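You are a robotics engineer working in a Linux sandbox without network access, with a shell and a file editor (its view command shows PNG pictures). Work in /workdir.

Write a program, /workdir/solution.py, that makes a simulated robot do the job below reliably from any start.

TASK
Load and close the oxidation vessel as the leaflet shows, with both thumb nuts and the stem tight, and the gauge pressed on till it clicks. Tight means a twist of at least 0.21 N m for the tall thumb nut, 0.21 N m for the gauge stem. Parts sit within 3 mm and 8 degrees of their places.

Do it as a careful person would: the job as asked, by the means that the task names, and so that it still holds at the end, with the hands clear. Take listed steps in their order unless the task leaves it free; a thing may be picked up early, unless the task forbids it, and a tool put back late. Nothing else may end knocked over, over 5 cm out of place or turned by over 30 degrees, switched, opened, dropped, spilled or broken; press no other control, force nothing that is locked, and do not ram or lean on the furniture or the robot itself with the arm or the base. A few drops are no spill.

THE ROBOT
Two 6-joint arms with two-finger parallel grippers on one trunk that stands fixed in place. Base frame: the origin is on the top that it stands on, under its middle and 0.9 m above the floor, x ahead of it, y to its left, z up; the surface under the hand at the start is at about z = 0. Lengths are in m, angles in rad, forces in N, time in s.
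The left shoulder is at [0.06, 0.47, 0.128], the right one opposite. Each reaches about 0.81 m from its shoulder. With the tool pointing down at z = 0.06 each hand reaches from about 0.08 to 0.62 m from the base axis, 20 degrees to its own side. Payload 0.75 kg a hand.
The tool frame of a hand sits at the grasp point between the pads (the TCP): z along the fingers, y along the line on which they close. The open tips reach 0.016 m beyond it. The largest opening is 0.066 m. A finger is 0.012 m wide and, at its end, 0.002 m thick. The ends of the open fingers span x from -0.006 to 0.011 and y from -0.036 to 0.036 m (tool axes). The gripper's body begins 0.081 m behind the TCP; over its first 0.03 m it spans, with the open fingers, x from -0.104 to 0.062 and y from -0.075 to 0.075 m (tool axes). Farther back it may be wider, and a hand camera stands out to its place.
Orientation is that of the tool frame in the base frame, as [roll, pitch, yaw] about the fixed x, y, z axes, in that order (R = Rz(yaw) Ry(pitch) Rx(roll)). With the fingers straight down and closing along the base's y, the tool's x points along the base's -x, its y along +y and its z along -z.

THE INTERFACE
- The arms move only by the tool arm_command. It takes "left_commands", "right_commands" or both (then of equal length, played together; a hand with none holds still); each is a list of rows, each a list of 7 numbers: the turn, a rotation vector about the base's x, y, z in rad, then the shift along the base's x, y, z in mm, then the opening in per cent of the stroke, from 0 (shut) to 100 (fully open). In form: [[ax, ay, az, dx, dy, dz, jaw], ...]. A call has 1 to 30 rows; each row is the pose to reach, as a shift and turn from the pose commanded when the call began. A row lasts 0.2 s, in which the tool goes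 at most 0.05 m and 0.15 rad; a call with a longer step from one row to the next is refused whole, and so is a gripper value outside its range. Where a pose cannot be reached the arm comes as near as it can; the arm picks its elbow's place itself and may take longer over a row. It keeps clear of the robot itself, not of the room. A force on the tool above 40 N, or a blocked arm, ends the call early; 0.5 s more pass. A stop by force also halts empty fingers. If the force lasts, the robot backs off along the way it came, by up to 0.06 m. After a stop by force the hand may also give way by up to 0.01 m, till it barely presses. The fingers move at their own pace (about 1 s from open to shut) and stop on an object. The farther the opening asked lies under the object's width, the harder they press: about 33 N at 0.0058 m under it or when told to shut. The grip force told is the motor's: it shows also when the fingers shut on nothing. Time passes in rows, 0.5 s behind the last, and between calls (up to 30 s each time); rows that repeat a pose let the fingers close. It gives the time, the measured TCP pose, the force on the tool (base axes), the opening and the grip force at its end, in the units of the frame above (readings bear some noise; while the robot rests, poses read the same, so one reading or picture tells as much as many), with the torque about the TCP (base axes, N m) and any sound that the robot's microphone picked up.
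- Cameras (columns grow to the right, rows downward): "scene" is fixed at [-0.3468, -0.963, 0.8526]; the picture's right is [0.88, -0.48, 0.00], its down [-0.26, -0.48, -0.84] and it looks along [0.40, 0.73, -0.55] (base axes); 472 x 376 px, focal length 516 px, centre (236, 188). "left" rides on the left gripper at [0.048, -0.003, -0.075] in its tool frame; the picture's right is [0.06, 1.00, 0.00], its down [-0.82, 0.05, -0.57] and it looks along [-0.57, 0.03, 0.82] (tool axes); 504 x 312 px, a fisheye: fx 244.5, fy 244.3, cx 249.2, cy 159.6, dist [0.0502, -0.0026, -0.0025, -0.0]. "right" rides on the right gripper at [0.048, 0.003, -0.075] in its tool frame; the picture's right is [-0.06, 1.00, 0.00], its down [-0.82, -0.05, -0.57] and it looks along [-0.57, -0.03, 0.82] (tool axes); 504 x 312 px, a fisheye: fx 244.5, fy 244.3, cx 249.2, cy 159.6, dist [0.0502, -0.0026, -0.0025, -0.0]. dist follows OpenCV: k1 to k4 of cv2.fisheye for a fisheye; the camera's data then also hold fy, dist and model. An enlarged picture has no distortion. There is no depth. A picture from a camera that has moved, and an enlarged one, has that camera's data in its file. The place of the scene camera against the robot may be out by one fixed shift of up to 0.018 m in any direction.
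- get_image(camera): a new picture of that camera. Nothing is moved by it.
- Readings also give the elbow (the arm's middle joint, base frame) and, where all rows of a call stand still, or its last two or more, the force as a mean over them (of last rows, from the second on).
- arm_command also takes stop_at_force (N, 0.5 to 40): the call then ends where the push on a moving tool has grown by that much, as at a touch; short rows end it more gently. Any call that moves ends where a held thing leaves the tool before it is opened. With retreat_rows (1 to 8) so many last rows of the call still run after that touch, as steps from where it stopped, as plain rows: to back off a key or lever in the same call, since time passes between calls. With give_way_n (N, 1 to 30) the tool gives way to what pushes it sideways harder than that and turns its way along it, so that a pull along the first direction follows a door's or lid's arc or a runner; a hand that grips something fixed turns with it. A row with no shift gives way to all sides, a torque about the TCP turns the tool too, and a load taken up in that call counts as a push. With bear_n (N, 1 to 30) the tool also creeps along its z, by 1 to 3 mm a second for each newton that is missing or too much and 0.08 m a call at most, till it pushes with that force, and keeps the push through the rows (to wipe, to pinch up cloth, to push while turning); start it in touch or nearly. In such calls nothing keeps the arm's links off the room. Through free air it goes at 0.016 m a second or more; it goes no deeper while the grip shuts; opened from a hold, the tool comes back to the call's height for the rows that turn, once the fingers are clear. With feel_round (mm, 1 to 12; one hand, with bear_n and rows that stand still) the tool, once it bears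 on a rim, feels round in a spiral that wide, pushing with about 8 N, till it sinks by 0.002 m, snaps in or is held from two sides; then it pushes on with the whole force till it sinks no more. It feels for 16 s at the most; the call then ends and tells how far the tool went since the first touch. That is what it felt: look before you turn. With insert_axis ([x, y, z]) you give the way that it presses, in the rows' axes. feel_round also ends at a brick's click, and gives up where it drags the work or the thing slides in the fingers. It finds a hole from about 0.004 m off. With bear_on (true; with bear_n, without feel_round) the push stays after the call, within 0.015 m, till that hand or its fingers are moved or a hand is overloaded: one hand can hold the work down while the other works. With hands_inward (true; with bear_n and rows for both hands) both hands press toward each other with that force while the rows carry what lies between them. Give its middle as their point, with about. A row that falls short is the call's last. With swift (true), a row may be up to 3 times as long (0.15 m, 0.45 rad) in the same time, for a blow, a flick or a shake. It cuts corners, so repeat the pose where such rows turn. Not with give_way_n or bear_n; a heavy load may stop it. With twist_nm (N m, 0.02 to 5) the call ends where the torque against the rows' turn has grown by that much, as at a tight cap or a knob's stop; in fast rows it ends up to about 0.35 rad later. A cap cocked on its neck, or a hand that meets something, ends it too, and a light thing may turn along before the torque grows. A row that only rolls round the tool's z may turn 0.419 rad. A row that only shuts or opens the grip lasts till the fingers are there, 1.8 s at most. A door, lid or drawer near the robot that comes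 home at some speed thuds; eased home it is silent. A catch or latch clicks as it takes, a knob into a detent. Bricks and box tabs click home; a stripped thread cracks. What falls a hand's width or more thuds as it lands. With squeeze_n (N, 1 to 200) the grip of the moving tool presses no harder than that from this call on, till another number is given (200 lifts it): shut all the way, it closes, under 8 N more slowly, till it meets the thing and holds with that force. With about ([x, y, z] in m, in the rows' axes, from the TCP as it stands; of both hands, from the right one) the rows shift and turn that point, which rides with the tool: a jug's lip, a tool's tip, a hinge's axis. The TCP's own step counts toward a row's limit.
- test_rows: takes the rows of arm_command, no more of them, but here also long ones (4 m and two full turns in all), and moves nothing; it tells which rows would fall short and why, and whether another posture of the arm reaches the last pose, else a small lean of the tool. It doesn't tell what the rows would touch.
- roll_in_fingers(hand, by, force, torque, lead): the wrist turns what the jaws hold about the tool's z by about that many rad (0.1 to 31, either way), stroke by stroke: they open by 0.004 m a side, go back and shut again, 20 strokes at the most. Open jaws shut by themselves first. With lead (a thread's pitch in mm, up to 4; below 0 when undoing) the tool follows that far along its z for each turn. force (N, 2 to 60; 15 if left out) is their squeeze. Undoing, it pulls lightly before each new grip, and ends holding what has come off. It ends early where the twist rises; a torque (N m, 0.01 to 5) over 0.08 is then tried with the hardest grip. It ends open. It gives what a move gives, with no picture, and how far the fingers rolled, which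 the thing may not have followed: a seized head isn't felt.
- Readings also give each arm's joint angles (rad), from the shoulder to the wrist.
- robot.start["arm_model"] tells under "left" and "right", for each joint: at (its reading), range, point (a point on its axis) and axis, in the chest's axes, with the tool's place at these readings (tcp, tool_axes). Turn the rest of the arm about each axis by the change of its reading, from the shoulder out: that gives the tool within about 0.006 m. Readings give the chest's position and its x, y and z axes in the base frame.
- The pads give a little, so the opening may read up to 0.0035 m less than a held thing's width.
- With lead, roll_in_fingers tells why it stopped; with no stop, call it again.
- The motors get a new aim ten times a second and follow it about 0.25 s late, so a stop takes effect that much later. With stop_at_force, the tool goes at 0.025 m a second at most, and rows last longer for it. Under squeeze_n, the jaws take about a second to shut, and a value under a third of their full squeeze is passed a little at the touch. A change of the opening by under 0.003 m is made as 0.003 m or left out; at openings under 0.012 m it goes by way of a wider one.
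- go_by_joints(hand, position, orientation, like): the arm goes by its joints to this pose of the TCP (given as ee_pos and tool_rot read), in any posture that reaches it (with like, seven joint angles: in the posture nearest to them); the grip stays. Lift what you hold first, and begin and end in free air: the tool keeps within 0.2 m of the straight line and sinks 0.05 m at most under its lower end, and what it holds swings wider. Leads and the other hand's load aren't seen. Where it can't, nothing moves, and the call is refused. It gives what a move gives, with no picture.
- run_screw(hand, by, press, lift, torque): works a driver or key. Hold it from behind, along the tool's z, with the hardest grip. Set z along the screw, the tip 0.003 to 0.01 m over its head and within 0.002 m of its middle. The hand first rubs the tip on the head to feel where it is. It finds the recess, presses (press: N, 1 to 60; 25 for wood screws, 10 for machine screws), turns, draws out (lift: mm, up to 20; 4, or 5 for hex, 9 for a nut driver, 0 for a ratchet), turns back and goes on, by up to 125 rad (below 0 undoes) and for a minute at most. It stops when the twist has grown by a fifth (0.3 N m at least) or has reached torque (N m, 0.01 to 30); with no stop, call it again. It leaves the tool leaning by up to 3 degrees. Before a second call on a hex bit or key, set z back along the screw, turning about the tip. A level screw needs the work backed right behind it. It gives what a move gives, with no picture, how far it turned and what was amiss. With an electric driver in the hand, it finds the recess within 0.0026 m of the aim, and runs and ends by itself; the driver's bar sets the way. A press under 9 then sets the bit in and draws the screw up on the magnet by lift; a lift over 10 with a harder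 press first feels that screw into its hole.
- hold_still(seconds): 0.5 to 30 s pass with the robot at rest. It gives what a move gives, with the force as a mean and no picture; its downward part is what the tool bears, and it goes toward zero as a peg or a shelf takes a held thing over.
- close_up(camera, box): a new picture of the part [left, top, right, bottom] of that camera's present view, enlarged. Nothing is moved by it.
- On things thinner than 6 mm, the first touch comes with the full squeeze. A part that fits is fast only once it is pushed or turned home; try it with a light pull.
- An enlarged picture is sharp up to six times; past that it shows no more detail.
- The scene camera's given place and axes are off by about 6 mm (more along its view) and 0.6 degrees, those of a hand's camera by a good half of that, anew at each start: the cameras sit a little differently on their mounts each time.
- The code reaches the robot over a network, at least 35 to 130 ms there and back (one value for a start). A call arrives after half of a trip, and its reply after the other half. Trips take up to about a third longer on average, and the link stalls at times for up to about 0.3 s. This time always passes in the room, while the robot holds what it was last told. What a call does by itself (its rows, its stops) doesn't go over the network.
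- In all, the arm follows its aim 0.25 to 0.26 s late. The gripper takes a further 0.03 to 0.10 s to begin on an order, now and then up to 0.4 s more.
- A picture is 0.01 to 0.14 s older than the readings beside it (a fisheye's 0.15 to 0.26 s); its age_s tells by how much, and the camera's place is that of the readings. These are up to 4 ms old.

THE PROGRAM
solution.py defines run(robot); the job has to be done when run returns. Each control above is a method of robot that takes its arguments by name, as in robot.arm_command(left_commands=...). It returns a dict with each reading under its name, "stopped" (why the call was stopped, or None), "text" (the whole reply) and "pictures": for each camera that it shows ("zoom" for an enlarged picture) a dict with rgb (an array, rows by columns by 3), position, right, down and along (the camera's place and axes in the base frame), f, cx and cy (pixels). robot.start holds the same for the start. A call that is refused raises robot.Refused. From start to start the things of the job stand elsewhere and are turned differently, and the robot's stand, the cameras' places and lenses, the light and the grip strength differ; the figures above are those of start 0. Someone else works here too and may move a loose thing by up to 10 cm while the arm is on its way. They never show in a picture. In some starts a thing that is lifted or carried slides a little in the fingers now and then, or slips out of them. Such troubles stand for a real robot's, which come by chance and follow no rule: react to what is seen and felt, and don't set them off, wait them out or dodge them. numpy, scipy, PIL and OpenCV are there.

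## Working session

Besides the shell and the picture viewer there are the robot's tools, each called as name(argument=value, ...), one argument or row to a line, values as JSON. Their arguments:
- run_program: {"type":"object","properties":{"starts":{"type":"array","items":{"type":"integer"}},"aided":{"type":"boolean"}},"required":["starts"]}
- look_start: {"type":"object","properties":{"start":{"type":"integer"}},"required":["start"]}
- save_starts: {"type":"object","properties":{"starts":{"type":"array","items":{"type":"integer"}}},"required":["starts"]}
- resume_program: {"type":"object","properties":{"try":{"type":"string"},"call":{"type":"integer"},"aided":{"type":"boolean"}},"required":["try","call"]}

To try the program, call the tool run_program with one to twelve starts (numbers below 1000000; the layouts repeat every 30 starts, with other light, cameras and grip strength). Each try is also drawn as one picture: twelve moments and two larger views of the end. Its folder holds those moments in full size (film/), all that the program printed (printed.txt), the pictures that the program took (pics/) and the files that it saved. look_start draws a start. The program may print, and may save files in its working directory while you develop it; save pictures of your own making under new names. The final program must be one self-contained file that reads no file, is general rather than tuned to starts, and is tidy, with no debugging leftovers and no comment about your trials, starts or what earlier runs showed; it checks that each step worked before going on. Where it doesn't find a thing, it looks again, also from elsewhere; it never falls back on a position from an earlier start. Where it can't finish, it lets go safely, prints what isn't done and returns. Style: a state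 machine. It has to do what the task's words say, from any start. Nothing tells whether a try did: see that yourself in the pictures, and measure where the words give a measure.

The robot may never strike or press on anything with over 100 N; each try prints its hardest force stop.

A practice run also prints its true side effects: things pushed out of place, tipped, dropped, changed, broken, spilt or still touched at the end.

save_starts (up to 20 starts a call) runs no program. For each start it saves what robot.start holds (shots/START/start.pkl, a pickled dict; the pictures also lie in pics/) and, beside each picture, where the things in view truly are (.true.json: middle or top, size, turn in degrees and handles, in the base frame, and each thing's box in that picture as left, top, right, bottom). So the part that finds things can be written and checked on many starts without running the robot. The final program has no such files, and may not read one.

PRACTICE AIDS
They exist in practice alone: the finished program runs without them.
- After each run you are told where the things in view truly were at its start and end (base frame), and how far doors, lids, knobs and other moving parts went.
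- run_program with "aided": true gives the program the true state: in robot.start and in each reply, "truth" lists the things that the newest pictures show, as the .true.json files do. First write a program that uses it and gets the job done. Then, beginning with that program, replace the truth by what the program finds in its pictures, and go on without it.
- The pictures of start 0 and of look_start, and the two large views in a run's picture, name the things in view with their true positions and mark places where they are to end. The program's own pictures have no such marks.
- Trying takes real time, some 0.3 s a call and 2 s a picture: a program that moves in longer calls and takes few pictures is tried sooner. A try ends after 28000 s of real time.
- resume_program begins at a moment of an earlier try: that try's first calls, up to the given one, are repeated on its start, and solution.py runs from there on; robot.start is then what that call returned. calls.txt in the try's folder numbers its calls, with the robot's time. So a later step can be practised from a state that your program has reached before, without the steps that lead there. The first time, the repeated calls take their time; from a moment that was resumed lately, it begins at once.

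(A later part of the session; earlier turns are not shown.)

```bash
cd /workdir; cat src/00_head.py src/10_shape.py src/20_vision.py
```

```text
"""Loads and closes the oxidation vessel.

The hand cameras find every part by fitting its known shape to the edges in a
picture. The arms are calibrated against the finger tips and the bolted-down
vessel. A state machine then takes the parts one by one, in the leaflet's
order, through find, grasp, place and check.

Lengths are in metres, except in the shape tables, which are in millimetres.
"""
import collections
import functools
import itertools

import cv2
import numpy as np
from scipy.optimize import least_squares
from scipy.spatial.transform import Rotation

MM = 0.001
UP = np.array([0.0, 0.0, 1.0])


# ---------------------------------------------------------------- geometry

def turn(vector):
    """Rotation matrix of a rotation vector."""
    return cv2.Rodrigues(np.asarray(vector, float))[0]


def turn_vector(matrix):
    return Rotation.from_matrix(matrix).as_rotvec()


def unit(v):
    return v / (np.linalg.norm(v, axis=-1, keepdims=True) + 1e-12)


def wrap(angle, period=2 * np.pi):
    return (angle + period / 2) % period - period / 2


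def swing(a, b):
    """Shortest rotation that takes direction a to direction b."""
    axis = np.cross(a, b)
    return turn(unit(axis) * np.arctan2(np.linalg.norm(axis), a @ b))


class Pose:
    """A place p and an orientation R."""

    def __init__(self, p=(0, 0, 0), R=None):
        self.p = np.array(p, float)
        self.R = np.eye(3) if R is None else np.array(R, float)

    def __matmul__(self, other):
        return Pose(self.at(other.p), self.R @ other.R)

    def at(self, points):
        """Points of this frame, in the outer frame."""
        return np.asarray(points) @ self.R.T + self.p

    def local(self, points):
        """Points of the outer frame, in this frame."""
        return (np.asarray(points) - self.p) @ self.R

    def inverse(self):
        return Pose(-self.p @ self.R, self.R.T)

    def moved(self, shift, spin=(0, 0, 0), about=None):
        """This pose turned about a point (its own by default), then shifted."""
        about = self.p if about is None else about
        S = turn(spin)
        return Pose(about + S @ (self.p - about) + shift, S @ self.R)

    def up(self, height):
        return Pose(self.p + height * UP, self.R)

    @property
    def axis(self):
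        return self.R[:, 2]

    @property
    def yaw(self):
        return np.arctan2(self.R[1, 0] - self.R[0, 1], self.R[0, 0] + self.R[1, 1])

    @property
    def lean(self):
        return np.arccos(np.clip(self.R[2, 2], -1, 1))


def upright(p, yaw=0.0):
    return Pose(p, turn(yaw * UP))


def hand_turn(yaw, tilt=0.0, roll=0.0):
    """Fingers down, camera facing the heading yaw; a positive tilt raises the camera."""
    return turn(yaw * UP) @ np.diag([-1.0, 1.0, -1.0]) @ turn([0, tilt, 0]) @ turn([roll, 0, 0])


# ------------------------------------------------------------------ shapes

PLAIN, WARM, BLUE, BLACK, WHITE, DULL, SHINY, CLEAR = range(8)
WARMTH = np.array([0, 1, -1, 0, 0, 0, 0])
DARKNESS = np.array([0, 0, 0, 1, 0, 0, 0])
# For each colour, against the table's: the least brightness and warmth, and the most.
LOOKS = np.array([[[0.45, -0.07], [3, 0.07]], [[0, 0.15], [3, 1]], [[0.2, -1], [0.88, -0.02]],
                  [[0, -0.07], [0.38, 0.07]], [[0.9, -0.02], [3, 0.05]], [[0.42, -0.04], [0.74, 0.04]],
                  [[0.72, -0.07], [3, 0.05]]])


def body(colour, *profile, at=(0, 0), edges=True):
    """A solid of revolution: its outline as radius, height, radius, height, ..."""
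    return colour, np.reshape(profile, (-1, 2)) * MM, np.array(at) * MM, edges


class Shape:
    """A part made of solids of revolution whose axes run along its z."""

    def __init__(self, *bodies):
        self.bodies = bodies
        faces, rims, sides, drums = [], [], [], []
        for colour, outline, (x, y), edges in bodies:
            for (r0, z0), (r1, z1) in zip(outline, outline[1:]):
                faces.append((x, y, r0, z0, r1, z1 + 1e-6 * (z0 == z1), colour))
                if r0 == r1 and z1 > z0:
                    drums.append((x, y, r0, z0, z1 + 1.5 * MM * (z1 - z0 > 4 * MM)))
                    if edges and z1 - z0 > 3 * MM:
                        sides.append((x, y, r0, z0, z1))
            rims += [(x, y, r, z) for r, z in outline if edges and r > 0]
        self.faces = np.array([face for face in faces if face[-1] != CLEAR])
        self.drums = np.array(drums)
        self.rims = np.array(sorted(set(rims))).reshape(-1, 4)
        self.sides = np.array(sides).reshape(-1, 5)
        x, y, r0, z0, r1, z1, colour = np.array(faces).T
        self.warm_share = np.average(colour == WARM, weights=(r0 + r1) * np.hypot(r1 - r0, z1 - z0))
        self.height = max(z0.max(), z1.max())
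        self.radius = (np.hypot(x, y) + np.maximum(r0, r1)).max()
        self.middle = np.array([0, 0, self.height / 2])
        self.size = np.hypot(self.radius, self.height / 2)

    def plus(self, other, pose):
        """This part with another one fixed to it, upright at the given pose."""
        return Shape(*self.bodies, *[(colour, outline + [0, pose.p[2]], pose.at([*at, 0])[:2], edges)
                                     for colour, outline, at, edges in other.bodies])

    def distance(self, points):
        """How far each point lies outside the part."""
        x, y, r, z0, z1 = self.drums.T
        px, py, pz = points.T[:, :, None]
        out, over = np.hypot(px - x, py - y) - r, np.maximum(z0 - pz, pz - z1)
        return (np.hypot(np.maximum(out, 0), np.maximum(over, 0)) + np.minimum(np.maximum(out, over), 0)).min(1)

    def skin(self):
        """A few points all over the part."""
        a = np.linspace(0, 2 * np.pi, 10, endpoint=False)
        return np.vstack([np.c_[x + r * np.cos(a), y + r * np.sin(a), np.full(10, z)]
                          for x, y, r, z0, z1 in self.drums for z in (z0, z1)])

    def edges(self, eye, step):
        """Points on the rims and outlines as seen from eye, and their directions."""
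        points, along = [], []
        for x, y, r, z in self.rims:
            count = max(10, int(2 * np.pi * r / step))
            a = 2 * np.pi * (np.arange(count) + 0.5) / count
            points.append(np.c_[x + r * np.cos(a), y + r * np.sin(a), np.full(count, z)])
            along.append(np.c_[-np.sin(a), np.cos(a), np.zeros(count)])
        for x, y, r, z0, z1 in self.sides:
            away = np.hypot(eye[0] - x, eye[1] - y)
            if away > 1.05 * r:
                count = max(3, int((z1 - z0) / step))
                z = z0 + (z1 - z0) * (np.arange(count) + 0.5) / count
                for side in (1, -1):
                    a = np.arctan2(eye[1] - y, eye[0] - x) + side * np.arccos(r / away)
                    points.append(np.c_[np.full(count, x + r * np.cos(a)),
                                        np.full(count, y + r * np.sin(a)), z])
                    along.append(np.tile(UP, (count, 1)))
        return np.vstack(points), np.vstack(along)

    def cast(self, eye, rays):
        """How far each ray from eye runs till it meets the part, and the colour there."""
        x, y, r0, z0, r1, z1, colour = self.faces.T
        slope = (r1 - r0) / (z1 - z0)
        dx, dy, dz = rays.T[:, :, None]
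        ex, ey, er, dr = eye[0] - x, eye[1] - y, r0 + slope * (eye[2] - z0), slope * dz
        a = dx * dx + dy * dy - dr * dr
        b = ex * dx + ey * dy - er * dr
        square = (er * dx - ex * dr) ** 2 + (er * dy - ey * dr) ** 2 - (ex * dy - ey * dx) ** 2
        root = np.sqrt(np.maximum(square, 0))
        depth = np.full(a.shape, np.inf)
        for t in ((-b - root) / a, (-b + root) / a):
            share = (eye[2] + t * dz - z0) / (z1 - z0)
            depth = np.where((square > 0) & (t > 0) & (share >= 0) & (share <= 1) & (t < depth), t, depth)
        nearest = depth.min(1)
        return nearest, np.where(np.isfinite(nearest), colour[depth.argmin(1)], PLAIN).astype(int)


def washer(colour, inner, outer, thick, at=(0, 0)):
    return body(colour, inner, 0, outer, 0, outer, thick, inner, thick, inner, 0, at=at)


def ears(bottom, top):
    """The tapered arms from the middle out to the studs; they only hide what is behind them."""
    return [body(PLAIN, 0, bottom, r, bottom, r, top, 0, top, at=(side * x, 0), edges=False)
            for side in (1, -1) for x, r in ((38, 13), (50, 10.5))]


STUD = 62
VESSEL = Shape(
    body(PLAIN, 51.8, 0, 51.8, 7.2, 30, 7.2, 30, 80),
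    body(PLAIN, 30, 80, 30.9, 80, 30.9, 87.9, 24.9, 87.9, 23.7, 86.7, 23.7, 20, 0, 20),
    *[body(PLAIN, 0, 78, 11.8, 78, 11.8, 87.9, 3.8, 87.9, 3.8, 110, 0, 110, at=(x, 0)) for x in (STUD, -STUD)],
    *[body(PLAIN, 4.1, 7.2, 4.1, 9.4, 0, 9.4, at=at) for at in itertools.product((30.5, -30.5), repeat=2)],
    *ears(81, 87))
LINER = Shape(body(BLUE, 23.1, 71.7, 23.1, 77.4), body(CLEAR, 23, 0, 23, 84, 20.5, 84))
COIL = Shape(body(WARM, 16.3, 1, 18.8, 1, 18.8, 73, 16.3, 73, 16.3, 1))
COVER = Shape(body(WHITE, 0, 0, 20, 0, 20, 3.2, edges=False),
              body(WHITE, 0, 3.2, 23, 3.2, 23, 8, 22, 9, 7.5, 9, 7.5, 15.5, 6, 17, 0, 17))
SPRING = Shape(body(DULL, 8.9, 1.5, 10.6, 1.5, 10.6, 14.5, 8.9, 14.5, 8.9, 1.5))
RING = Shape(washer(BLACK, 23.8, 29.5, 3))
HEAD = Shape(body(PLAIN, 0, 0, 31, 0, 31, 8, 28, 8, 28, 38, 26, 40, 4.7, 40, 4.7, 49.3, 4, 50, 0, 50),
             *[washer(PLAIN, 4.72, 12, 8, at=(x, 0)) for x in (STUD, -STUD)], *ears(0, 7.5))
WASHER = Shape(washer(SHINY, 4.8, 10, 2))
NUT = Shape(body(WARM, 4.2, 20, 4.2, 1, 5.4, 0, 7.8, 0, 7.8, 26.2),
            body(BLACK, 7.8, 26.2, 13.9, 26.2, 13.9, 38.6, 12.5, 40, 0, 40))
GASKET = Shape(washer(WARM, 5.4, 12, 2))
STEM = Shape(body(DULL, 0, 0, 13.8, 0, 13.8, 16, 6, 16, 6, 44),
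             body(WARM, 6, 44, 9.25, 44, 9.25, 60, 8.3, 61, 5.5, 61, 4.1, 59.5, 4.1, 49))
GAUGE = Shape(body(WARM, 0, 0, 3.1, 0, 3.7, 0.6, 3.7, 10.9, 8.6, 10.9, 8.6, 18.2),
              body(PLAIN, 8.6, 18.2, 24.2, 18.2, 26, 20, 26, 37.3, 23.5, 38.5),
              body(WHITE, 23.5, 38.5, 0, 38.5), body(BLACK, 1.85, 38.5, 1.85, 39, 0, 39))
# ------------------------------------------------------------------ vision

BORDER = 56


class View:
    """An undistorted picture, the camera's pose, and where the fingers hide it."""

    def __init__(self, picture, camera, fingers=()):
        self.rgb, self.camera, self.f = picture["rgb"], camera, picture["f"]
        self.centre = np.array([picture["cx"], picture["cy"]]) - 0.5
        rgb = cv2.GaussianBlur(self.rgb.astype(np.float32), (0, 0), 0.8)
        tone = np.sqrt(rgb * 255 + 400)
        warmth = 200 * (rgb[..., 0] - rgb[..., 2]) / (rgb[..., 0] + rgb[..., 2] + 40)
        self.layers = np.dstack([tone, warmth])
        self.free = np.zeros(rgb.shape[:2], np.uint8)
        self.free[7:-7, 7:-7] = 1
        self.slopes = {}
        for corners in fingers:
            self.hide(corners)

    def hide(self, corners):
        """Leaves out of account what the solid with these corners covers."""
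        hull = cv2.convexHull(np.round(self.pixel(corners)).astype(np.int32))
        cv2.fillConvexPoly(self.free, hull, 0)
        cv2.polylines(self.free, [hull], True, 0, 7)
        self.slopes = {}

    def paint(self):
        """Brightness and warmth of each pixel, against the table's."""
        some = self.rgb[self.free > 0][::20].astype(np.float32)
        ranked = some[np.argsort(some.sum(1))]
        rgb = self.rgb / (np.median(ranked[int(0.45 * len(some)):int(0.85 * len(some))], 0) + 1)
        return np.dstack([rgb.mean(2), (rgb[..., 0] - rgb[..., 2]) / (rgb[..., 0] + rgb[..., 2] + 0.2)])

    def pixel(self, points):
        v = self.camera.local(points)
        return self.centre + self.f * v[..., :2] / np.maximum(v[..., 2:], 0.005)

    def ray(self, pixels):
        a = (np.asarray(pixels, float) - self.centre) / self.f
        return unit(np.concatenate([a, np.ones(a.shape[:-1] + (1,))], -1) @ self.camera.R.T)

    def on_level(self, pixels, height):
        ray = self.ray(pixels)
        return self.camera.p + ray * (height - self.camera.p[2]) / ray[..., 2:]

    def sees(self, pixels):
        i = np.clip(np.round(pixels), 0, np.array(self.free.shape[::-1]) - 1).astype(int)
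        return self.free[i[..., 1], i[..., 0]] > 0

    def sample(self, pixels):
        grid = np.asarray(pixels, np.float32)
        return cv2.remap(self.layers, grid[..., 0], grid[..., 1], cv2.INTER_LINEAR,
                         borderMode=cv2.BORDER_REPLICATE)

    def edge_maps(self, shrink):
        if shrink not in self.slopes:
            small = cv2.resize(self.layers, None, fx=1 / shrink, fy=1 / shrink, interpolation=cv2.INTER_AREA)
            free = cv2.resize(self.free, small.shape[1::-1], interpolation=cv2.INTER_NEAREST)
            maps = cv2.GaussianBlur(edge_maps(small) * free[..., None], (0, 0), 1.0)
            self.slopes[shrink] = cv2.copyMakeBorder(maps, *[BORDER] * 4, cv2.BORDER_CONSTANT)
        return self.slopes[shrink]


def edge_maps(layers):
    """Six maps: edge direction (as a double angle), rise of warmth, rise of brightness."""
    gx, gy = (cv2.Sobel(layers, cv2.CV_32F, *order) / 8 for order in ((1, 0), (0, 1)))
    xx, xy, yy = ((a[..., :3] * b[..., :3]).mean(2) for a, b in ((gx, gx), (gx, gy), (gy, gy)))
    plain = 1 / (xx + yy + 3.0 ** 2)
    warm = 1 / np.sqrt(gx[..., 3] ** 2 + gy[..., 3] ** 2 + 8.0 ** 2)
    lx, ly = gx[..., :3].mean(2), gy[..., :3].mean(2)
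    light = 1 / np.sqrt(lx ** 2 + ly ** 2 + 10.0 ** 2)
    return np.dstack([(xx - yy) * plain, 2 * xy * plain, gx[..., 3] * warm, gy[..., 3] * warm,
                      lx * light, ly * light])


class Outline:
    """The edges that a shape should show in a view, with the colour step across each."""

    def __init__(self, view, shape, pose, others=(), spacing=4.0, margin=0):
        eye = view.camera.p
        grain = np.linalg.norm(pose.at(shape.middle) - eye) / view.f
        local, along = shape.edges(pose.local(eye), spacing * grain)
        points = pose.at(local)
        pixels = view.pixel(points)
        along = unit(view.pixel(pose.at(local + 1e-4 * along)) - pixels)
        normal = np.c_[along[:, 1], -along[:, 0]]
        keep = (abs(pixels - 252) < 252 + margin).all(1) if margin else view.sees(pixels)
        local, points, pixels, normal = local[keep], points[keep], pixels[keep], normal[keep]
        rays = view.ray(np.vstack([pixels + 0.8 * normal, pixels - 0.8 * normal]))
        depth, colour = shape.cast(pose.local(eye), rays @ pose.R)
        for other, place in others:
            nearer, its = other.cast(place.local(eye), rays @ place.R)
            depth, colour = np.minimum(depth, nearer), np.where(nearer < depth, its, colour)
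        depth, colour = depth.reshape(2, -1), colour.reshape(2, -1)
        keep = depth.max(0) > np.linalg.norm(points - eye, axis=1) - 0.4 * MM - 1.5 * grain
        self.local, self.pixels, self.normal = local[keep], pixels[keep], normal[keep]
        self.warm = np.sign(WARMTH[colour[0]] - WARMTH[colour[1]])[keep]
        self.light = (DARKNESS[colour[1]] - DARKNESS[colour[0]])[keep] * (self.warm == 0)
        self.weight = np.where((self.warm != 0) | (self.light != 0), 2.0, 1.0)

    def weights(self):
        """What each point wants to see in the six edge maps."""
        nx, ny = self.normal.T
        return np.c_[nx * nx - ny * ny, 2 * nx * ny, 2 * self.warm[:, None] * self.normal,
                     1.5 * self.light[:, None] * self.normal].astype(np.float32)

    def best_shift(self, view, reach):
        """The shift in the picture, of up to reach pixels, that lays most points on edges."""
        shrink = 2 if reach < 70 else 3
        w = int(reach / shrink) + 1
        maps = view.edge_maps(shrink)
        skip = 1 + len(self.pixels) // 160
        total = np.zeros((2 * w + 1, 2 * w + 1), np.float32)
        corners = np.floor((self.pixels[::skip] + 0.5) / shrink).astype(int) + BORDER - w
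        for (x, y), wants in zip(corners, self.weights()[::skip]):
            total += maps[y:y + 2 * w + 1, x:x + 2 * w + 1] @ wants
        y, x = np.unravel_index(total.argmax(), total.shape)
        return (np.array([x, y]) - w) * shrink, total.max() / self.weight[::skip].sum()


def nearest_edges(view, pixels, normal, warm, light, reach):
    """For each point, how far along its normal the likeliest edge lies, and how clear it is."""
    steps = np.arange(-reach - 1, reach + 1.01, 0.5)
    line = pixels[:, None] + normal[:, None] * steps[:, None]
    aside = 1.3 * np.c_[-normal[:, 1], normal[:, 0]][:, None]
    values = sum(view.sample(line + k * aside) for k in (-1, 0, 1)) / 3
    rise, steps = values[:, 2:] - values[:, :-2], steps[1:-1]
    plain = np.linalg.norm(rise[..., :3], axis=2) / np.sqrt(3)
    signed = np.maximum(0.7 * warm[:, None] * rise[..., 3] + 0.6 * light[:, None] * rise[..., :3].mean(2), 0)
    strength = np.where(((warm != 0) | (light != 0))[:, None], signed + 0.1 * plain, plain)
    peak = np.zeros_like(strength)
    inner = strength[:, 1:-1]
    peak[:, 1:-1] = inner * ((inner >= strength[:, :-2]) & (inner > strength[:, 2:]))
    best = (peak / (peak + 8) * np.exp(-0.5 * (steps / (0.6 * reach)) ** 2)).argmax(1).clip(1, len(steps) - 2)
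    rows = np.arange(len(pixels))
    a, b, c = (strength[rows, best + k] for k in (-1, 0, 1))
    offset = steps[best] + 0.5 * np.clip(0.5 * (a - c) / (a - 2 * b + c - 1e-9), -1, 1)
    return offset, np.clip((peak[rows, best] - 1.2) / 4, 0, 1)


class Fit:
    """A shape's pose in a view. quality is the share of its edges that were found."""

    def __init__(self, pose, quality=0.0, count=0, cost=0.0):
        self.pose, self.quality, self.count, self.cost = pose, quality, count, cost


def refine(view, shape, pose, guess, stiffness, others, reaches):
    """Moves a pose onto the nearest edges; stiffness ties it to the guess."""
    pivot = guess.at(shape.middle)
    for reach in reaches:
        seen = Outline(view, shape, pose, others)
        if len(seen.pixels) < 12:
            return Fit(guess)
        offset, clear = nearest_edges(view, seen.pixels, seen.normal, seen.warm, seen.light, reach)
        target = seen.pixels + seen.normal * offset[:, None]
        for _ in range(3):
            points, middle = pose.at(seen.local), pose.at(shape.middle)
            v = view.camera.local(points)
            miss = ((view.pixel(points) - target) * seen.normal).sum(1)
            pull = np.c_[seen.normal, -(seen.normal * v[:, :2]).sum(1) / v[:, 2]] * (view.f / v[:, 2:])
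            pull = pull @ view.camera.R.T
            J = np.c_[pull, np.cross(points - middle, pull)]
            w = 0.15 * clear * seen.weight / (1 + (miss / max(0.5, reach / 4)) ** 2)
            off = np.r_[middle - pivot, turn_vector(pose.R @ guess.R.T)]
            step = -np.linalg.solve(J.T @ (J * w[:, None]) + stiffness, J.T @ (w * miss) + stiffness @ off)
            pose = pose.moved(step[:3], step[3:], middle)
    found = clear * np.exp(-0.5 * (miss / (0.6 + view.f / 3000)) ** 2)
    return Fit(pose, found @ seen.weight / seen.weight.sum(), len(found), off @ stiffness @ off)


def spread(shift, spin, axes=np.eye(3)):
    """Stiffness of a guess that is good to so many metres and radians along the given axes."""
    out = np.zeros((6, 6))
    out[:3, :3] = axes @ np.diag(np.broadcast_to(shift, 3) ** -2.0) @ axes.T
    out[3:, 3:] = axes @ np.diag(np.broadcast_to(spin, 3) ** -2.0) @ axes.T
    return out


def slide(view, shape, pose, stiffness, others):
    """Slides a pose across the view to where its outline lies best on edges; gives a score and that pose."""
    middle, eye = pose.at(shape.middle), view.camera.p
    seen = Outline(view, shape, pose, others, 6.0)
    if len(seen.pixels) < 10:
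        return 0.0, pose
    across = np.eye(3) - np.outer(unit(middle - eye), unit(middle - eye))
    doubt = np.sqrt(np.linalg.eigvalsh(across @ np.linalg.inv(stiffness)[:3, :3] @ across)[-1])
    shift, score = seen.best_shift(view, np.clip(2.5 * doubt * view.f / np.linalg.norm(middle - eye), 4, 150))
    ray = view.ray(view.pixel(middle) + shift)
    length = (ray @ stiffness[:3, :3] @ (middle - eye)) / (ray @ stiffness[:3, :3] @ ray)
    return score, pose.moved(eye + ray * length - middle)


def fit(view, shape, guesses, stiffness, others=(), tries=4):
    """The pose near one of the guesses at which the shape best matches the view."""
    if len(guesses) > 5:
        guesses = sorted(guesses, key=lambda guess: -slide(view, shape, guess, stiffness, others)[0])[:5]
    starts = []
    for guess in guesses:
        sight = guess.at(shape.middle) - view.camera.p
        distance, way = np.linalg.norm(sight), unit(sight)
        deep = 1 / np.sqrt(way @ stiffness[:3, :3] @ way)
        notch = 2.5 * distance ** 2 / (view.f * shape.size)
        notches = min(4, int(2.2 * deep / notch))
        starts += [(*slide(view, shape, guess.moved(way * k * max(notch, 0.5 * deep)), stiffness, others), guess)
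                   for k in range(-notches, notches + 1)]
    starts.sort(key=lambda start: -start[0])
    fits = [refine(view, shape, pose, guess, stiffness, others, (6, 4, 3, 2, 2)) for _, pose, guess in starts[:tries]]
    return max(fits, key=lambda found: found.quality - 0.002 * found.cost)


def fit_anyhow(view, shape, guess, stiffness, wilder, looser, others):
    """Fits a shape where it is expected, unless one of the wilder guesses suits the view clearly better."""
    found = fit(view, shape, [guess], stiffness, others)
    other = fit(view, shape, wilder, looser, others, tries=8) if found.quality < 0.64 else found
    return other if other.quality > 1.25 * found.quality else found


def likeness(view, shape, pose, others=()):
    """How well the picture's colours suit the shape's, from 0 to 1."""
    outline = view.pixel(pose.at(shape.skin()))
    pixels = np.stack(np.meshgrid(*np.linspace(outline.min(0), outline.max(0), 36).T), -1).reshape(-1, 2)
    pixels = pixels[view.sees(pixels)]
    rays, eye = view.ray(pixels), view.camera.p
    depth, colour = shape.cast(pose.local(eye), rays @ pose.R)
    for other, place in others:
        depth[other.cast(place.local(eye), rays @ place.R)[0] < depth] = np.inf
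    seen, colour = view.paint[tuple(pixels[depth < np.inf].round().astype(int).T[::-1])], colour[depth < np.inf]
    suits = 1.0
    for one in np.flatnonzero(np.bincount(colour) > max(6, 0.06 * len(colour))):
        middle = np.median(seen[colour == one], 0)
        off = (middle - np.clip(middle, *LOOKS[one])) / [0.1, 0.04]
        suits /= 1 + off @ off
    return suits
```

```bash
cd /workdir; cat src/30_arm.py src/40_room.py
```

```text
# --------------------------------------------------------------------- arm

TOOL = np.array([[0.0, 0, 1], [0, 1, 0], [-1, 0, 0]])
LOWEST = np.array([-2.9, 0.22, 0.38, -1.9, 0.3, -2.88])
HIGHEST = np.array([2.9, 2.6, 2.75, 1.9, 2.13, 2.88])
PLAY = np.array([6, 11, 6, 3.5, 3.5, 8]) * 0.001
TIP = np.array([0, 0, 15.5]) * MM


class Linkage:
    """Kinematics: heading, shoulder, elbow, forearm roll, wrist pitch, wrist roll."""

    def __init__(self, model, chest):
        points = np.array(model["point"])
        self.shoulder = points[1] + chest
        self.upper = np.linalg.norm(points[3] - points[1])
        self.fore = np.linalg.norm(points[5] - points[3])
        self.hand = np.linalg.norm(model["tcp"] - points[5])

    def elbow(self, q):
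        return self.shoulder + self.upper * turn(q[0] * UP) @ [np.cos(q[1]), 0, np.sin(q[1])]

    def pose(self, q):
        R = turn(q[0] * UP) @ turn([0, q[2] - q[1], 0])
        wrist = self.elbow(q) + self.fore * R[:, 0]
        R = R @ turn([q[3], 0, 0]) @ turn([0, q[4], 0]) @ turn([q[5], 0, 0]) @ TOOL
        return Pose(wrist + self.hand * R[:, 2], R)

    def joints(self, pose):
        w = pose.p - self.hand * pose.axis - self.shoulder
        a, b = self.upper, self.fore
        bend = np.arccos(np.clip((w @ w - a * a - b * b) / (2 * a * b), -1, 1))
        heading = np.arctan2(w[1], w[0])
        lift = np.arctan2(w[2], np.hypot(w[0], w[1])) + np.arctan2(b * np.sin(bend), a + b * np.cos(bend))
        M = (turn(heading * UP) @ turn([0, bend - lift, 0])).T @ pose.R @ TOOL.T
        return np.array([heading, lift, bend, np.arctan2(M[1, 0], -M[2, 0]),
                         np.arccos(np.clip(M[0, 0], -1, 1)), np.arctan2(M[0, 1], M[0, 2])])


def finger_points(opening, levels):
    """Corners of both fingers' cross-sections at the given z of the tool frame."""
    back = (15.5 * MM - np.array(levels) * MM)[:, None]
    section = np.array([[8.6, 0], [3.8, 0], [-1.1, 0], [-1.1, 2.1], [3.8, 2.1], [8.6, 2.1]]) * MM
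    growth = np.array([[0.2, 0.1], [0, 0.1], [-0.36, 0.1], [-0.3, 0.42], [0, 0.42], [0.2, 0.42]])
    x, y = (section + back[..., None] * growth).reshape(-1, 2).T
    z = np.repeat(np.array(levels) * MM, len(section))
    return [np.c_[x, side * (y + opening / 2), z] for side in (1, -1)]


def box_points(xs, ys, zs):
    sides = [np.linspace(a, b, 2 + int((b - a) / 22)) * MM for a, b in (xs, ys, zs)]
    return np.array(list(itertools.product(*sides)))


HAND_BODY = np.vstack([box_points((-21, 21), (-75, 75), (-100, -80)), box_points((-30, 28), (-75, 75), (-112, -106)),
                       box_points((40, 64), (-14, 14), (-95, -68)), box_points((-104, -40), (-26, 26), (-150, -98)),
                       box_points((-35, 35), (-35, 35), (-230, -120))])


def told_camera(picture):
    axes = np.array([picture["right"], picture["down"], picture["along"]]).T
    return Pose(picture["position"], Rotation.from_matrix(axes).as_matrix())


class Trouble(Exception):
    """A step cannot go on as planned."""


class Arm:
    """One arm with its gripper and camera. All poses are true ones, as far as calibrated."""

    def __init__(self, robot, side, sounds):
        self.robot, self.side, self.sign, self.sounds = robot, side, 1 if side == "left" else -1, sounds
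        self.links = Linkage(robot.start["arm_model"][side], robot.start["chest position"])
        self.read(robot.start)
        self.lens = {key: robot.start["pictures"][side][key] for key in ("f", "cx", "cy", "dist")}
        self.mount = self.told_mount = Pose(np.array([47.9, -2.85 * self.sign, -74.3]) * MM, Rotation.from_euler(
            "xyz", [-0.6125, 0.0007, np.pi / 2 - 0.06 * self.sign]).as_matrix())
        self.errors = np.zeros(9)
        self.aim, self.slack = self.q, np.zeros(6)
        self.jaw = 100.0

    def read(self, reply):
        self.reply = reply
        turned = Rotation.from_euler("xyz", reply[self.side + "_tool_rot"]).as_matrix()
        self.q = self.links.joints(Pose(reply[self.side + "_ee_pos"], turned))
        self.opening = reply[self.side + "_grip_width"]
        self.sounds.append(reply.get("heard") or "")

    @property
    def pose(self):
        return self.links.pose(self.q + self.errors[:6])

    @property
    def aimed(self):
        """Where the tool would be if nothing held it back."""
        return self.links.pose(self.aim + self.errors[:6])

    def camera(self, q, errors):
        """The camera's pose, given the errors of the joint readings and of its mount's angles."""
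        return self.links.pose(q + errors[:6]) @ self.mount.moved(0, errors[6:])

    def joints(self, pose):
        return self.links.joints(pose) - self.errors[:6]

    def reaches(self, pose, spare=0.0):
        q = self.joints(pose)
        return bool(np.all((q > LOWEST + spare) & (q < HIGHEST - spare)))

    def nearest(self, pose):
        """The pose itself, or one next to it that the joints allow. Where it is too far, the hand leans."""
        hinge = unit(np.cross(pose.p - self.links.shoulder, UP))
        for lean in np.arange(0, 0.9, 0.01):
            q = self.joints(pose.moved(0, lean * hinge))
            if q[2] > LOWEST[2] and q[4] < HIGHEST[4]:
                break
        return self.links.pose(np.clip(q, LOWEST - 0.04, HIGHEST + 0.04) + self.errors[:6])

    def path(self, start, goal, step, spin, straight=True):
        """Poses from start to goal, along a straight line or as if the joints moved evenly."""
        a, b = self.links.joints(start), self.links.joints(goal)
        marks = [self.links.pose(q) for q in np.linspace(a, b, 5)]
        count = 1 + int(4 * max(max(np.linalg.norm(y.p - x.p) / step, np.linalg.norm(turn_vector(y.R @ x.R.T)) / spin)
                                for x, y in zip(marks, marks[1:])))
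        shares = np.arange(1, count + 1) / count
        poses = [self.links.pose(a + (b - a) * t) for t in shares]
        if not straight:
            return poses
        spun = turn_vector(goal.R @ start.R.T)
        steady = np.linalg.norm(spun) < 0.2 and abs(b[5] - a[5]) < 3
        return [Pose(start.p + (goal.p - start.p) * t, turn(spun * t) @ start.R if steady else pose.R)
                for t, pose in zip(shares, poses)]

    def order(self, q):
        """What the motors must be told for the joints to rest at q, against weight and friction."""
        forearm = np.cos(q[2] - q[1])
        return q + PLAY * self.slack + [0, 0.024 * np.cos(q[1]) + 0.006 * forearm, -0.01 * forearm, 0, 0, 0]

    def send(self, orders, **options):
        """Sends joint orders as rows, the first being the one in force; False if the robot stopped early."""
        here, *poses = map(self.links.pose, orders)
        rows = [[*turn_vector(pose.R @ here.R.T).tolist(), *((pose.p - here.p) / MM).tolist(), self.jaw]
                for pose in poses]
        self.read(self.robot.arm_command(**{self.side + "_commands": rows}, **options))
        if self.reply["stopped"]:
            self.aim = self.q
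        return not self.reply["stopped"]

    def follow(self, poses, trust=1.0, rest=0, **options):
        """Runs through the poses; False if the robot stopped early.

        trust is the share of the final miss that later moves make up for: none where the tool may touch.
        """
        orders = [self.order(self.aim)]
        for q in map(self.joints, poses):
            self.slack, self.aim = np.clip(self.slack + (q - self.aim) / 0.003, -1, 1), q
            a, b = self.links.pose(orders[-1]), self.links.pose(self.order(q))
            parts = 1 + int(max(np.linalg.norm(b.p - a.p) / 0.047, np.linalg.norm(turn_vector(b.R @ a.R.T)) / 0.138))
            orders += list(np.linspace(orders[-1], self.order(q), parts + 1)[1:])
        orders += orders[-1:] * rest
        if not all(self.send(orders[first:first + 31], **options) for first in range(0, len(orders) - 1, 30)):
            return False
        self.aim = self.aim + trust * (self.q - self.aim)
        return True

    def move(self, goal, speed=0.15, **options):
        return self.follow(self.path(self.aimed, goal, 0.2 * speed, 0.125), **options)

    def lead_in(self, goal):
        """The last poses before a goal. Coming the same way each time, the joints stick the same way."""
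        back = 0.012 * UP + 0.007 * unit(np.cross(UP, goal.p - self.links.shoulder))
        return [self.nearest(goal.moved(back * share)) for share in (1, 1, 0.93, 0.8, 0.62, 0.42, 0.23, 0.08)] + [goal]

    def approach(self, goal, within, tries=4, point=(0, 0, 0)):
        """Backs off a little and comes down on the goal, till a point of the tool is right over its place."""
        poses = self.lead_in(goal)
        for k in range(tries):
            self.follow(self.path(self.aimed, poses[0], 0.01, 0.1)[:-1] + poses, 1 / (1 + k), rest=1)
            miss = goal.at(point) - self.pose.at(point)
            log("   approach", miss * 1000)
            if np.linalg.norm(miss * [1, 1, 0.12]) < within * (1 + 0.15 * k):
                break

    def push(self, shift, speed=0.04, rest=1, **options):
        """Moves on from where the tool aims, expecting a touch."""
        return self.move(self.aimed.moved(shift), speed, trust=0, rest=rest, **options)

    def back_off(self, distance, way=None):
        """Draws the hand back along its fingers, or along the given way."""
        tool = self.pose
        self.aim = self.q
        self.move(self.nearest(tool.moved(distance * (-tool.axis if way is None else way))), 0.08, rest=1)

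    def spin(self, angle, step=0.4, **options):
        """Rolls the wrist; gives how far it has turned."""
        start, axis = self.q[5], self.links.pose(self.order(self.aim)).axis
        rows = [[*(axis * part).tolist(), 0, 0, 0, self.jaw] for part in np.linspace(0, angle, 2 + int(abs(angle) / step))]
        self.read(self.robot.arm_command(**{self.side + "_commands": rows[1:]}, **options))
        self.aim, self.slack[5] = np.r_[self.aim[:5], self.q[5]], np.sign(angle)
        return self.q[5] - start

    @property
    def twist(self):
        """The torque with which the fingers turn a thing, the wrist's own friction included."""
        return -self.pose.axis @ self.reply[self.side + "_moment"]

    def bear(self, force, rows):
        """Presses straight down with a force."""
        self.send([self.aim] * (1 + rows), bear_n=force, insert_axis=[0, 0, -1])
        self.aim = self.q

    def open_to(self, width, **options):
        self.jaw = float(np.clip((width + 0.7 * MM) / (0.68 * MM), 0, 100)) if width > 0 else 0.0
        self.send([self.aim] * 2, **options)

    def snap(self, box):
        """An enlarged picture, with the joint readings and the opening that go with it."""
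        picture = self.robot.close_up(camera=self.side, box=[int(edge) for edge in box])["pictures"]["zoom"]
        self.q = self.links.joints(told_camera(picture) @ self.told_mount.inverse())
        return picture, self.q, self.opening

    def view(self, shot):
        picture, q, opening = shot
        tool = self.links.pose(q + self.errors[:6])
        fingers = [tool.at(points) for points in finger_points(opening - 1 * MM, (16, -45))]
        return View(picture, self.camera(q, self.errors), fingers)

    def box_round(self, points, margin):
        """The square of the camera's picture that holds the points."""
        v = self.camera(self.q, self.errors).local(points)
        aside = np.hypot(v[:, 0], v[:, 1]) + 1e-9
        angle = np.arctan2(aside, v[:, 2])
        bent = self.lens["f"] * angle * (1 + self.lens["dist"][0] * angle ** 2)
        pixels = np.clip([self.lens["cx"], self.lens["cy"]] + v[:, :2] * (bent / aside)[:, None], 0, [504, 312])
        half = np.clip(np.ptp(pixels, axis=0).max() / 2 + self.lens["f"] * margin / np.linalg.norm(v, axis=1).min(),
                       42, 130)
        x, y = np.clip((pixels.min(0) + pixels.max(0)) / 2, half, np.array([504, 312]) - half)
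        return x - half, y - half, x + half, y + half

    def look(self, points, margin=0.008):
        return self.view(self.snap(self.box_round(points, margin)))

    def find_camera(self, shots):
        """Sets the camera's place on the hand by the outline of the finger tips, which all shots share."""
        picture, _, opening = shots[0]
        picture = dict(picture, rgb=np.percentile([shot[0]["rgb"] for shot in shots], 75, axis=0))
        corners = np.array([[8.6, 0, 15.5], [-1.1, 0, 15.5], [-12.4, 3.05, -15.8], [8.6, 2.06, 15.5], [15, 15.3, -15.8]])
        corners = corners * MM + [0, opening / 2, 0]
        points, along = [], []
        for side in ([1, 1, 1], [1, -1, 1]):
            for a, b, count, first, last in ((0, 1, 8, 0.15, 0.85), (1, 2, 14, 0.06, 0.7), (3, 4, 14, 0.06, 0.45)):
                way = corners[b] - corners[a]
                points += [(corners[a] + way * t) * side for t in np.linspace(first, last, count)]
                along += [way * side] * count
        points, along, view, shift = np.array(points), np.array(along), View(picture, self.mount), np.zeros(3)
        for reach in (40, 25, 12, 6, 3, 3):
            pixels = view.pixel(points - shift)
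            way = unit(view.pixel(points - shift + 0.01 * along) - pixels)
            normal = np.c_[way[:, 1], -way[:, 0]]
            inside = np.repeat(pixels.reshape(2, -1, 2).mean(1), len(pixels) // 2, 0)
            normal *= np.sign(((pixels - inside) * normal).sum(1))[:, None]
            offset, clear = nearest_edges(view, pixels, normal, np.zeros(len(pixels)), np.ones(len(pixels)), reach)
            found = pixels + normal * offset[:, None]
            best = least_squares(lambda s: ((view.pixel(points - s * MM) - found) * normal).sum(1) * clear,
                                 shift / MM, loss="cauchy", f_scale=reach / 4)
            shift = best.x * MM
        if np.mean((abs(best.fun) < 1.5) & (clear > 0.5)) < 0.6:
            raise Trouble("the %s camera does not show the finger tips" % self.side)
        self.mount = self.mount.moved(shift)
# -------------------------------------------------------------------- room

TRUNK = Shape(body(PLAIN, 0, 0, 55, 0, 55, 100, 0, 100),
              *[body(PLAIN, 0, z, 32, z, 32, z + 60, 0, z + 60, at=(30 - 0.3 * z, 0)) for z in range(100, 600, 60)])
ARM_BASE = Shape(body(PLAIN, 0, 0, 102, 0, 102, 10, 95, 10, 95, 80, 80, 80, 80, 175, 0, 175))
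BOARD_TOP = 0.008
TALLEST_PART = 0.084
TALLEST = 0.275
SIGHT = 0.36


class Thing:
    """A shape and where it is believed to be."""

    def __init__(self, name, shape, pose=None, seated=False):
        self.name, self.shape, self.pose, self.seated = name, shape, pose, seated

    @property
    def middle(self):
        return self.pose.at(self.shape.middle)

    @property
    def skin(self):
        return self.pose.at(self.shape.skin())


class Board(Thing):
    """A flat board. Its shape is what stands on it: posts given as place, radius and height."""

    def __init__(self, name, length, width, *posts):
        super().__init__(name, Shape(*[body(CLEAR, 0, 0, r, 0, r, z, 0, z, at=(x, 0)) for x, r, z in posts]))
        self.half = np.array([length, width, 0]) * MM / 2

    def outside(self, points):
        return (abs(self.pose.local(points)) - self.half)[:, :2].max(1)


class Room:
    """What the arms must keep clear of, and the search for poses and ways that do."""

    def __init__(self, arms):
        self.boards = [Board("rib board", 190, 76, (-60, 7, 14), (10, 7, 14), (60, 7, 14)),
                       Board("peg board", 220, 60, (-90, 3.5, 21), (-38, 3.5, 21), (12, 7, 14), (72, 12.5, 21))]
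        self.things = [Thing("trunk", TRUNK, Pose()), *self.boards]
        self.things += [Thing("arm base", ARM_BASE, Pose(arm.links.shoulder * [1, 1, 0])) for arm in arms]
        self.leaflet = None

    def beside_boards(self, points):
        return np.min([np.ones(len(points))] + [board.outside(points) for board in self.boards if board.pose], 0)

    def floor(self, points):
        """The height of the table or the board under each point."""
        return BOARD_TOP * (self.beside_boards(points) < 0.002)

    def distance(self, points, ignore=()):
        """How far each point is from all that stands on the table."""
        if self.leaflet is None:
            return points[:, 2] - TALLEST
        ahead, aside, _ = self.leaflet.local(points).T
        gap = np.max([ahead - 0.008, abs(aside) - 0.225, points[:, 2] - TALLEST], 0)
        for thing in self.things:
            if thing.pose and thing not in ignore:
                near = np.linalg.norm(points - thing.middle, axis=1) < thing.shape.size + 0.08
                if near.any():
                    gap[near] = np.minimum(gap[near], thing.shape.distance(thing.pose.local(points[near])))
        return gap

    def clearance(self, arm, pose, opening, load=None, ignore=(), floor=None):
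        """The narrowest gap round the arm. Its larger parts are given more room, its fingers may go low."""
        forearm = np.linspace(arm.links.elbow(arm.links.joints(pose)), pose.p - arm.links.hand * pose.axis, 8)
        fine = np.vstack(finger_points(opening, (15.5, 9, 2, -6, -16, -28, -42, -60)) + ([] if load is None else [load]))
        spare = np.r_[np.zeros(len(fine)), np.full(len(HAND_BODY), 0.006), np.full(len(forearm), 0.05)]
        points = np.vstack([pose.at(np.vstack([fine, HAND_BODY])), forearm])
        height = points[:, 2] - (self.floor(points) if floor is None else floor)
        height[:len(fine)] = 3 * height[:len(fine)] + 0.006
        return (np.minimum(self.distance(points, ignore), height) - spare).min()

    def way(self, arm, start, goal, load=None, ignore=()):
        """The legs of a clear way from start to goal. Away from both it leads over any part, wherever that may be."""
        ends = [(end.p, self.clearance(arm, end, arm.opening, load, ignore) - 0.002) for end in (start, goal)]

        def clear(pose, margin):
            away = min(np.linalg.norm((pose.p - end)[:2]) for end, _ in ends) > 0.05
            return (self.clearance(arm, pose, arm.opening, load, ignore, TALLEST_PART if away else None)
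                    > min(margin, *[gap + 10 * margin * np.linalg.norm(pose.p - end) for end, gap in ends]))

        ways = [[(start, goal, straight)] for straight in (True, False)]
        for height, pull in itertools.product(np.arange(0.08, 0.44, 0.035), (0, 0.04, 0.1)):
            a, b = (arm.nearest(end.moved(max(height - end.p[2], 0) * UP
                                          + pull * unit((arm.links.shoulder - end.p) * [1, 1, 0])))
                    for end in (start, goal))
            ways.append([(start, a, True), (a, b, False), (b, goal, True)])
        for margin, legs in itertools.product((0.015, 0.005, 0.0), ways):
            poses = [pose for a, b, straight in legs for pose in arm.path(a, b, 0.02, 0.25, straight)]
            if all(arm.reaches(pose, -0.07) for pose in poses) and all(clear(pose, margin) for pose in poses):
                log("way", margin, len(legs), legs[0][1].p[2]) if margin < 0.01 else None
                return [(a, b, straight) for a, b, straight in legs
                        if len(legs) == 1 or not straight or np.linalg.norm(b.p - a.p) > 1e-4]
        raise Trouble("there is no clear way for the %s arm" % arm.side)

    def go(self, arm, goal, load=None, ignore=(), speed=0.2, exact=False):
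        last = arm.lead_in(goal) if exact else [goal]
        poses = [pose for a, b, straight in self.way(arm, arm.aimed, last[0], load, ignore)
                 for pose in arm.path(a, b, 0.2 * speed, 0.13, straight)]
        if not arm.follow(poses + last[1:], rest=1):
            raise Trouble("the %s arm was stopped: %s" % (arm.side, arm.reply["stopped"]))

    def outlooks(self, arm, point, distance):
        """Free poses from which the camera sees the point, each with the slant of that view."""
        sight = np.array([-np.sin(SIGHT), 0, np.cos(SIGHT)])
        for yaw, tilt, roll in itertools.product(np.arange(12) * np.pi / 6, (-0.6, -0.3, 0, 0.2, 0.4, 0.6, 0.85),
                                                 (0, -0.35, 0.35)):
            R = hand_turn(yaw, tilt, roll)
            pose = Pose(point - R @ (arm.mount.p + distance * sight), R)
            if arm.reaches(pose, 0.08) and self.clearance(arm, pose, 0.066, floor=TALLEST_PART) > 0.02:
                yield pose, np.arccos(-(R @ sight)[2])

    def look_down(self, arm, point, distances):
        """Takes the camera to where it sees the point from above."""
        choices = [(slant + 0.1 * abs(arm.joints(pose) - arm.q).max() + 0.2 * k, pose)
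                   for k, distance in enumerate(distances) for pose, slant in self.outlooks(arm, point, distance)]
        if not choices:
            raise Trouble("the %s camera cannot get over [%.2f, %.2f]" % (arm.side, *point[:2]))
        self.go(arm, min(choices, key=lambda choice: choice[0])[1])

    def park(self, arm):
        self.go(arm, Pose(arm.links.shoulder * [1, 1, 0] + [0.24, 0, 0.33], hand_turn(0, -0.2)))
```

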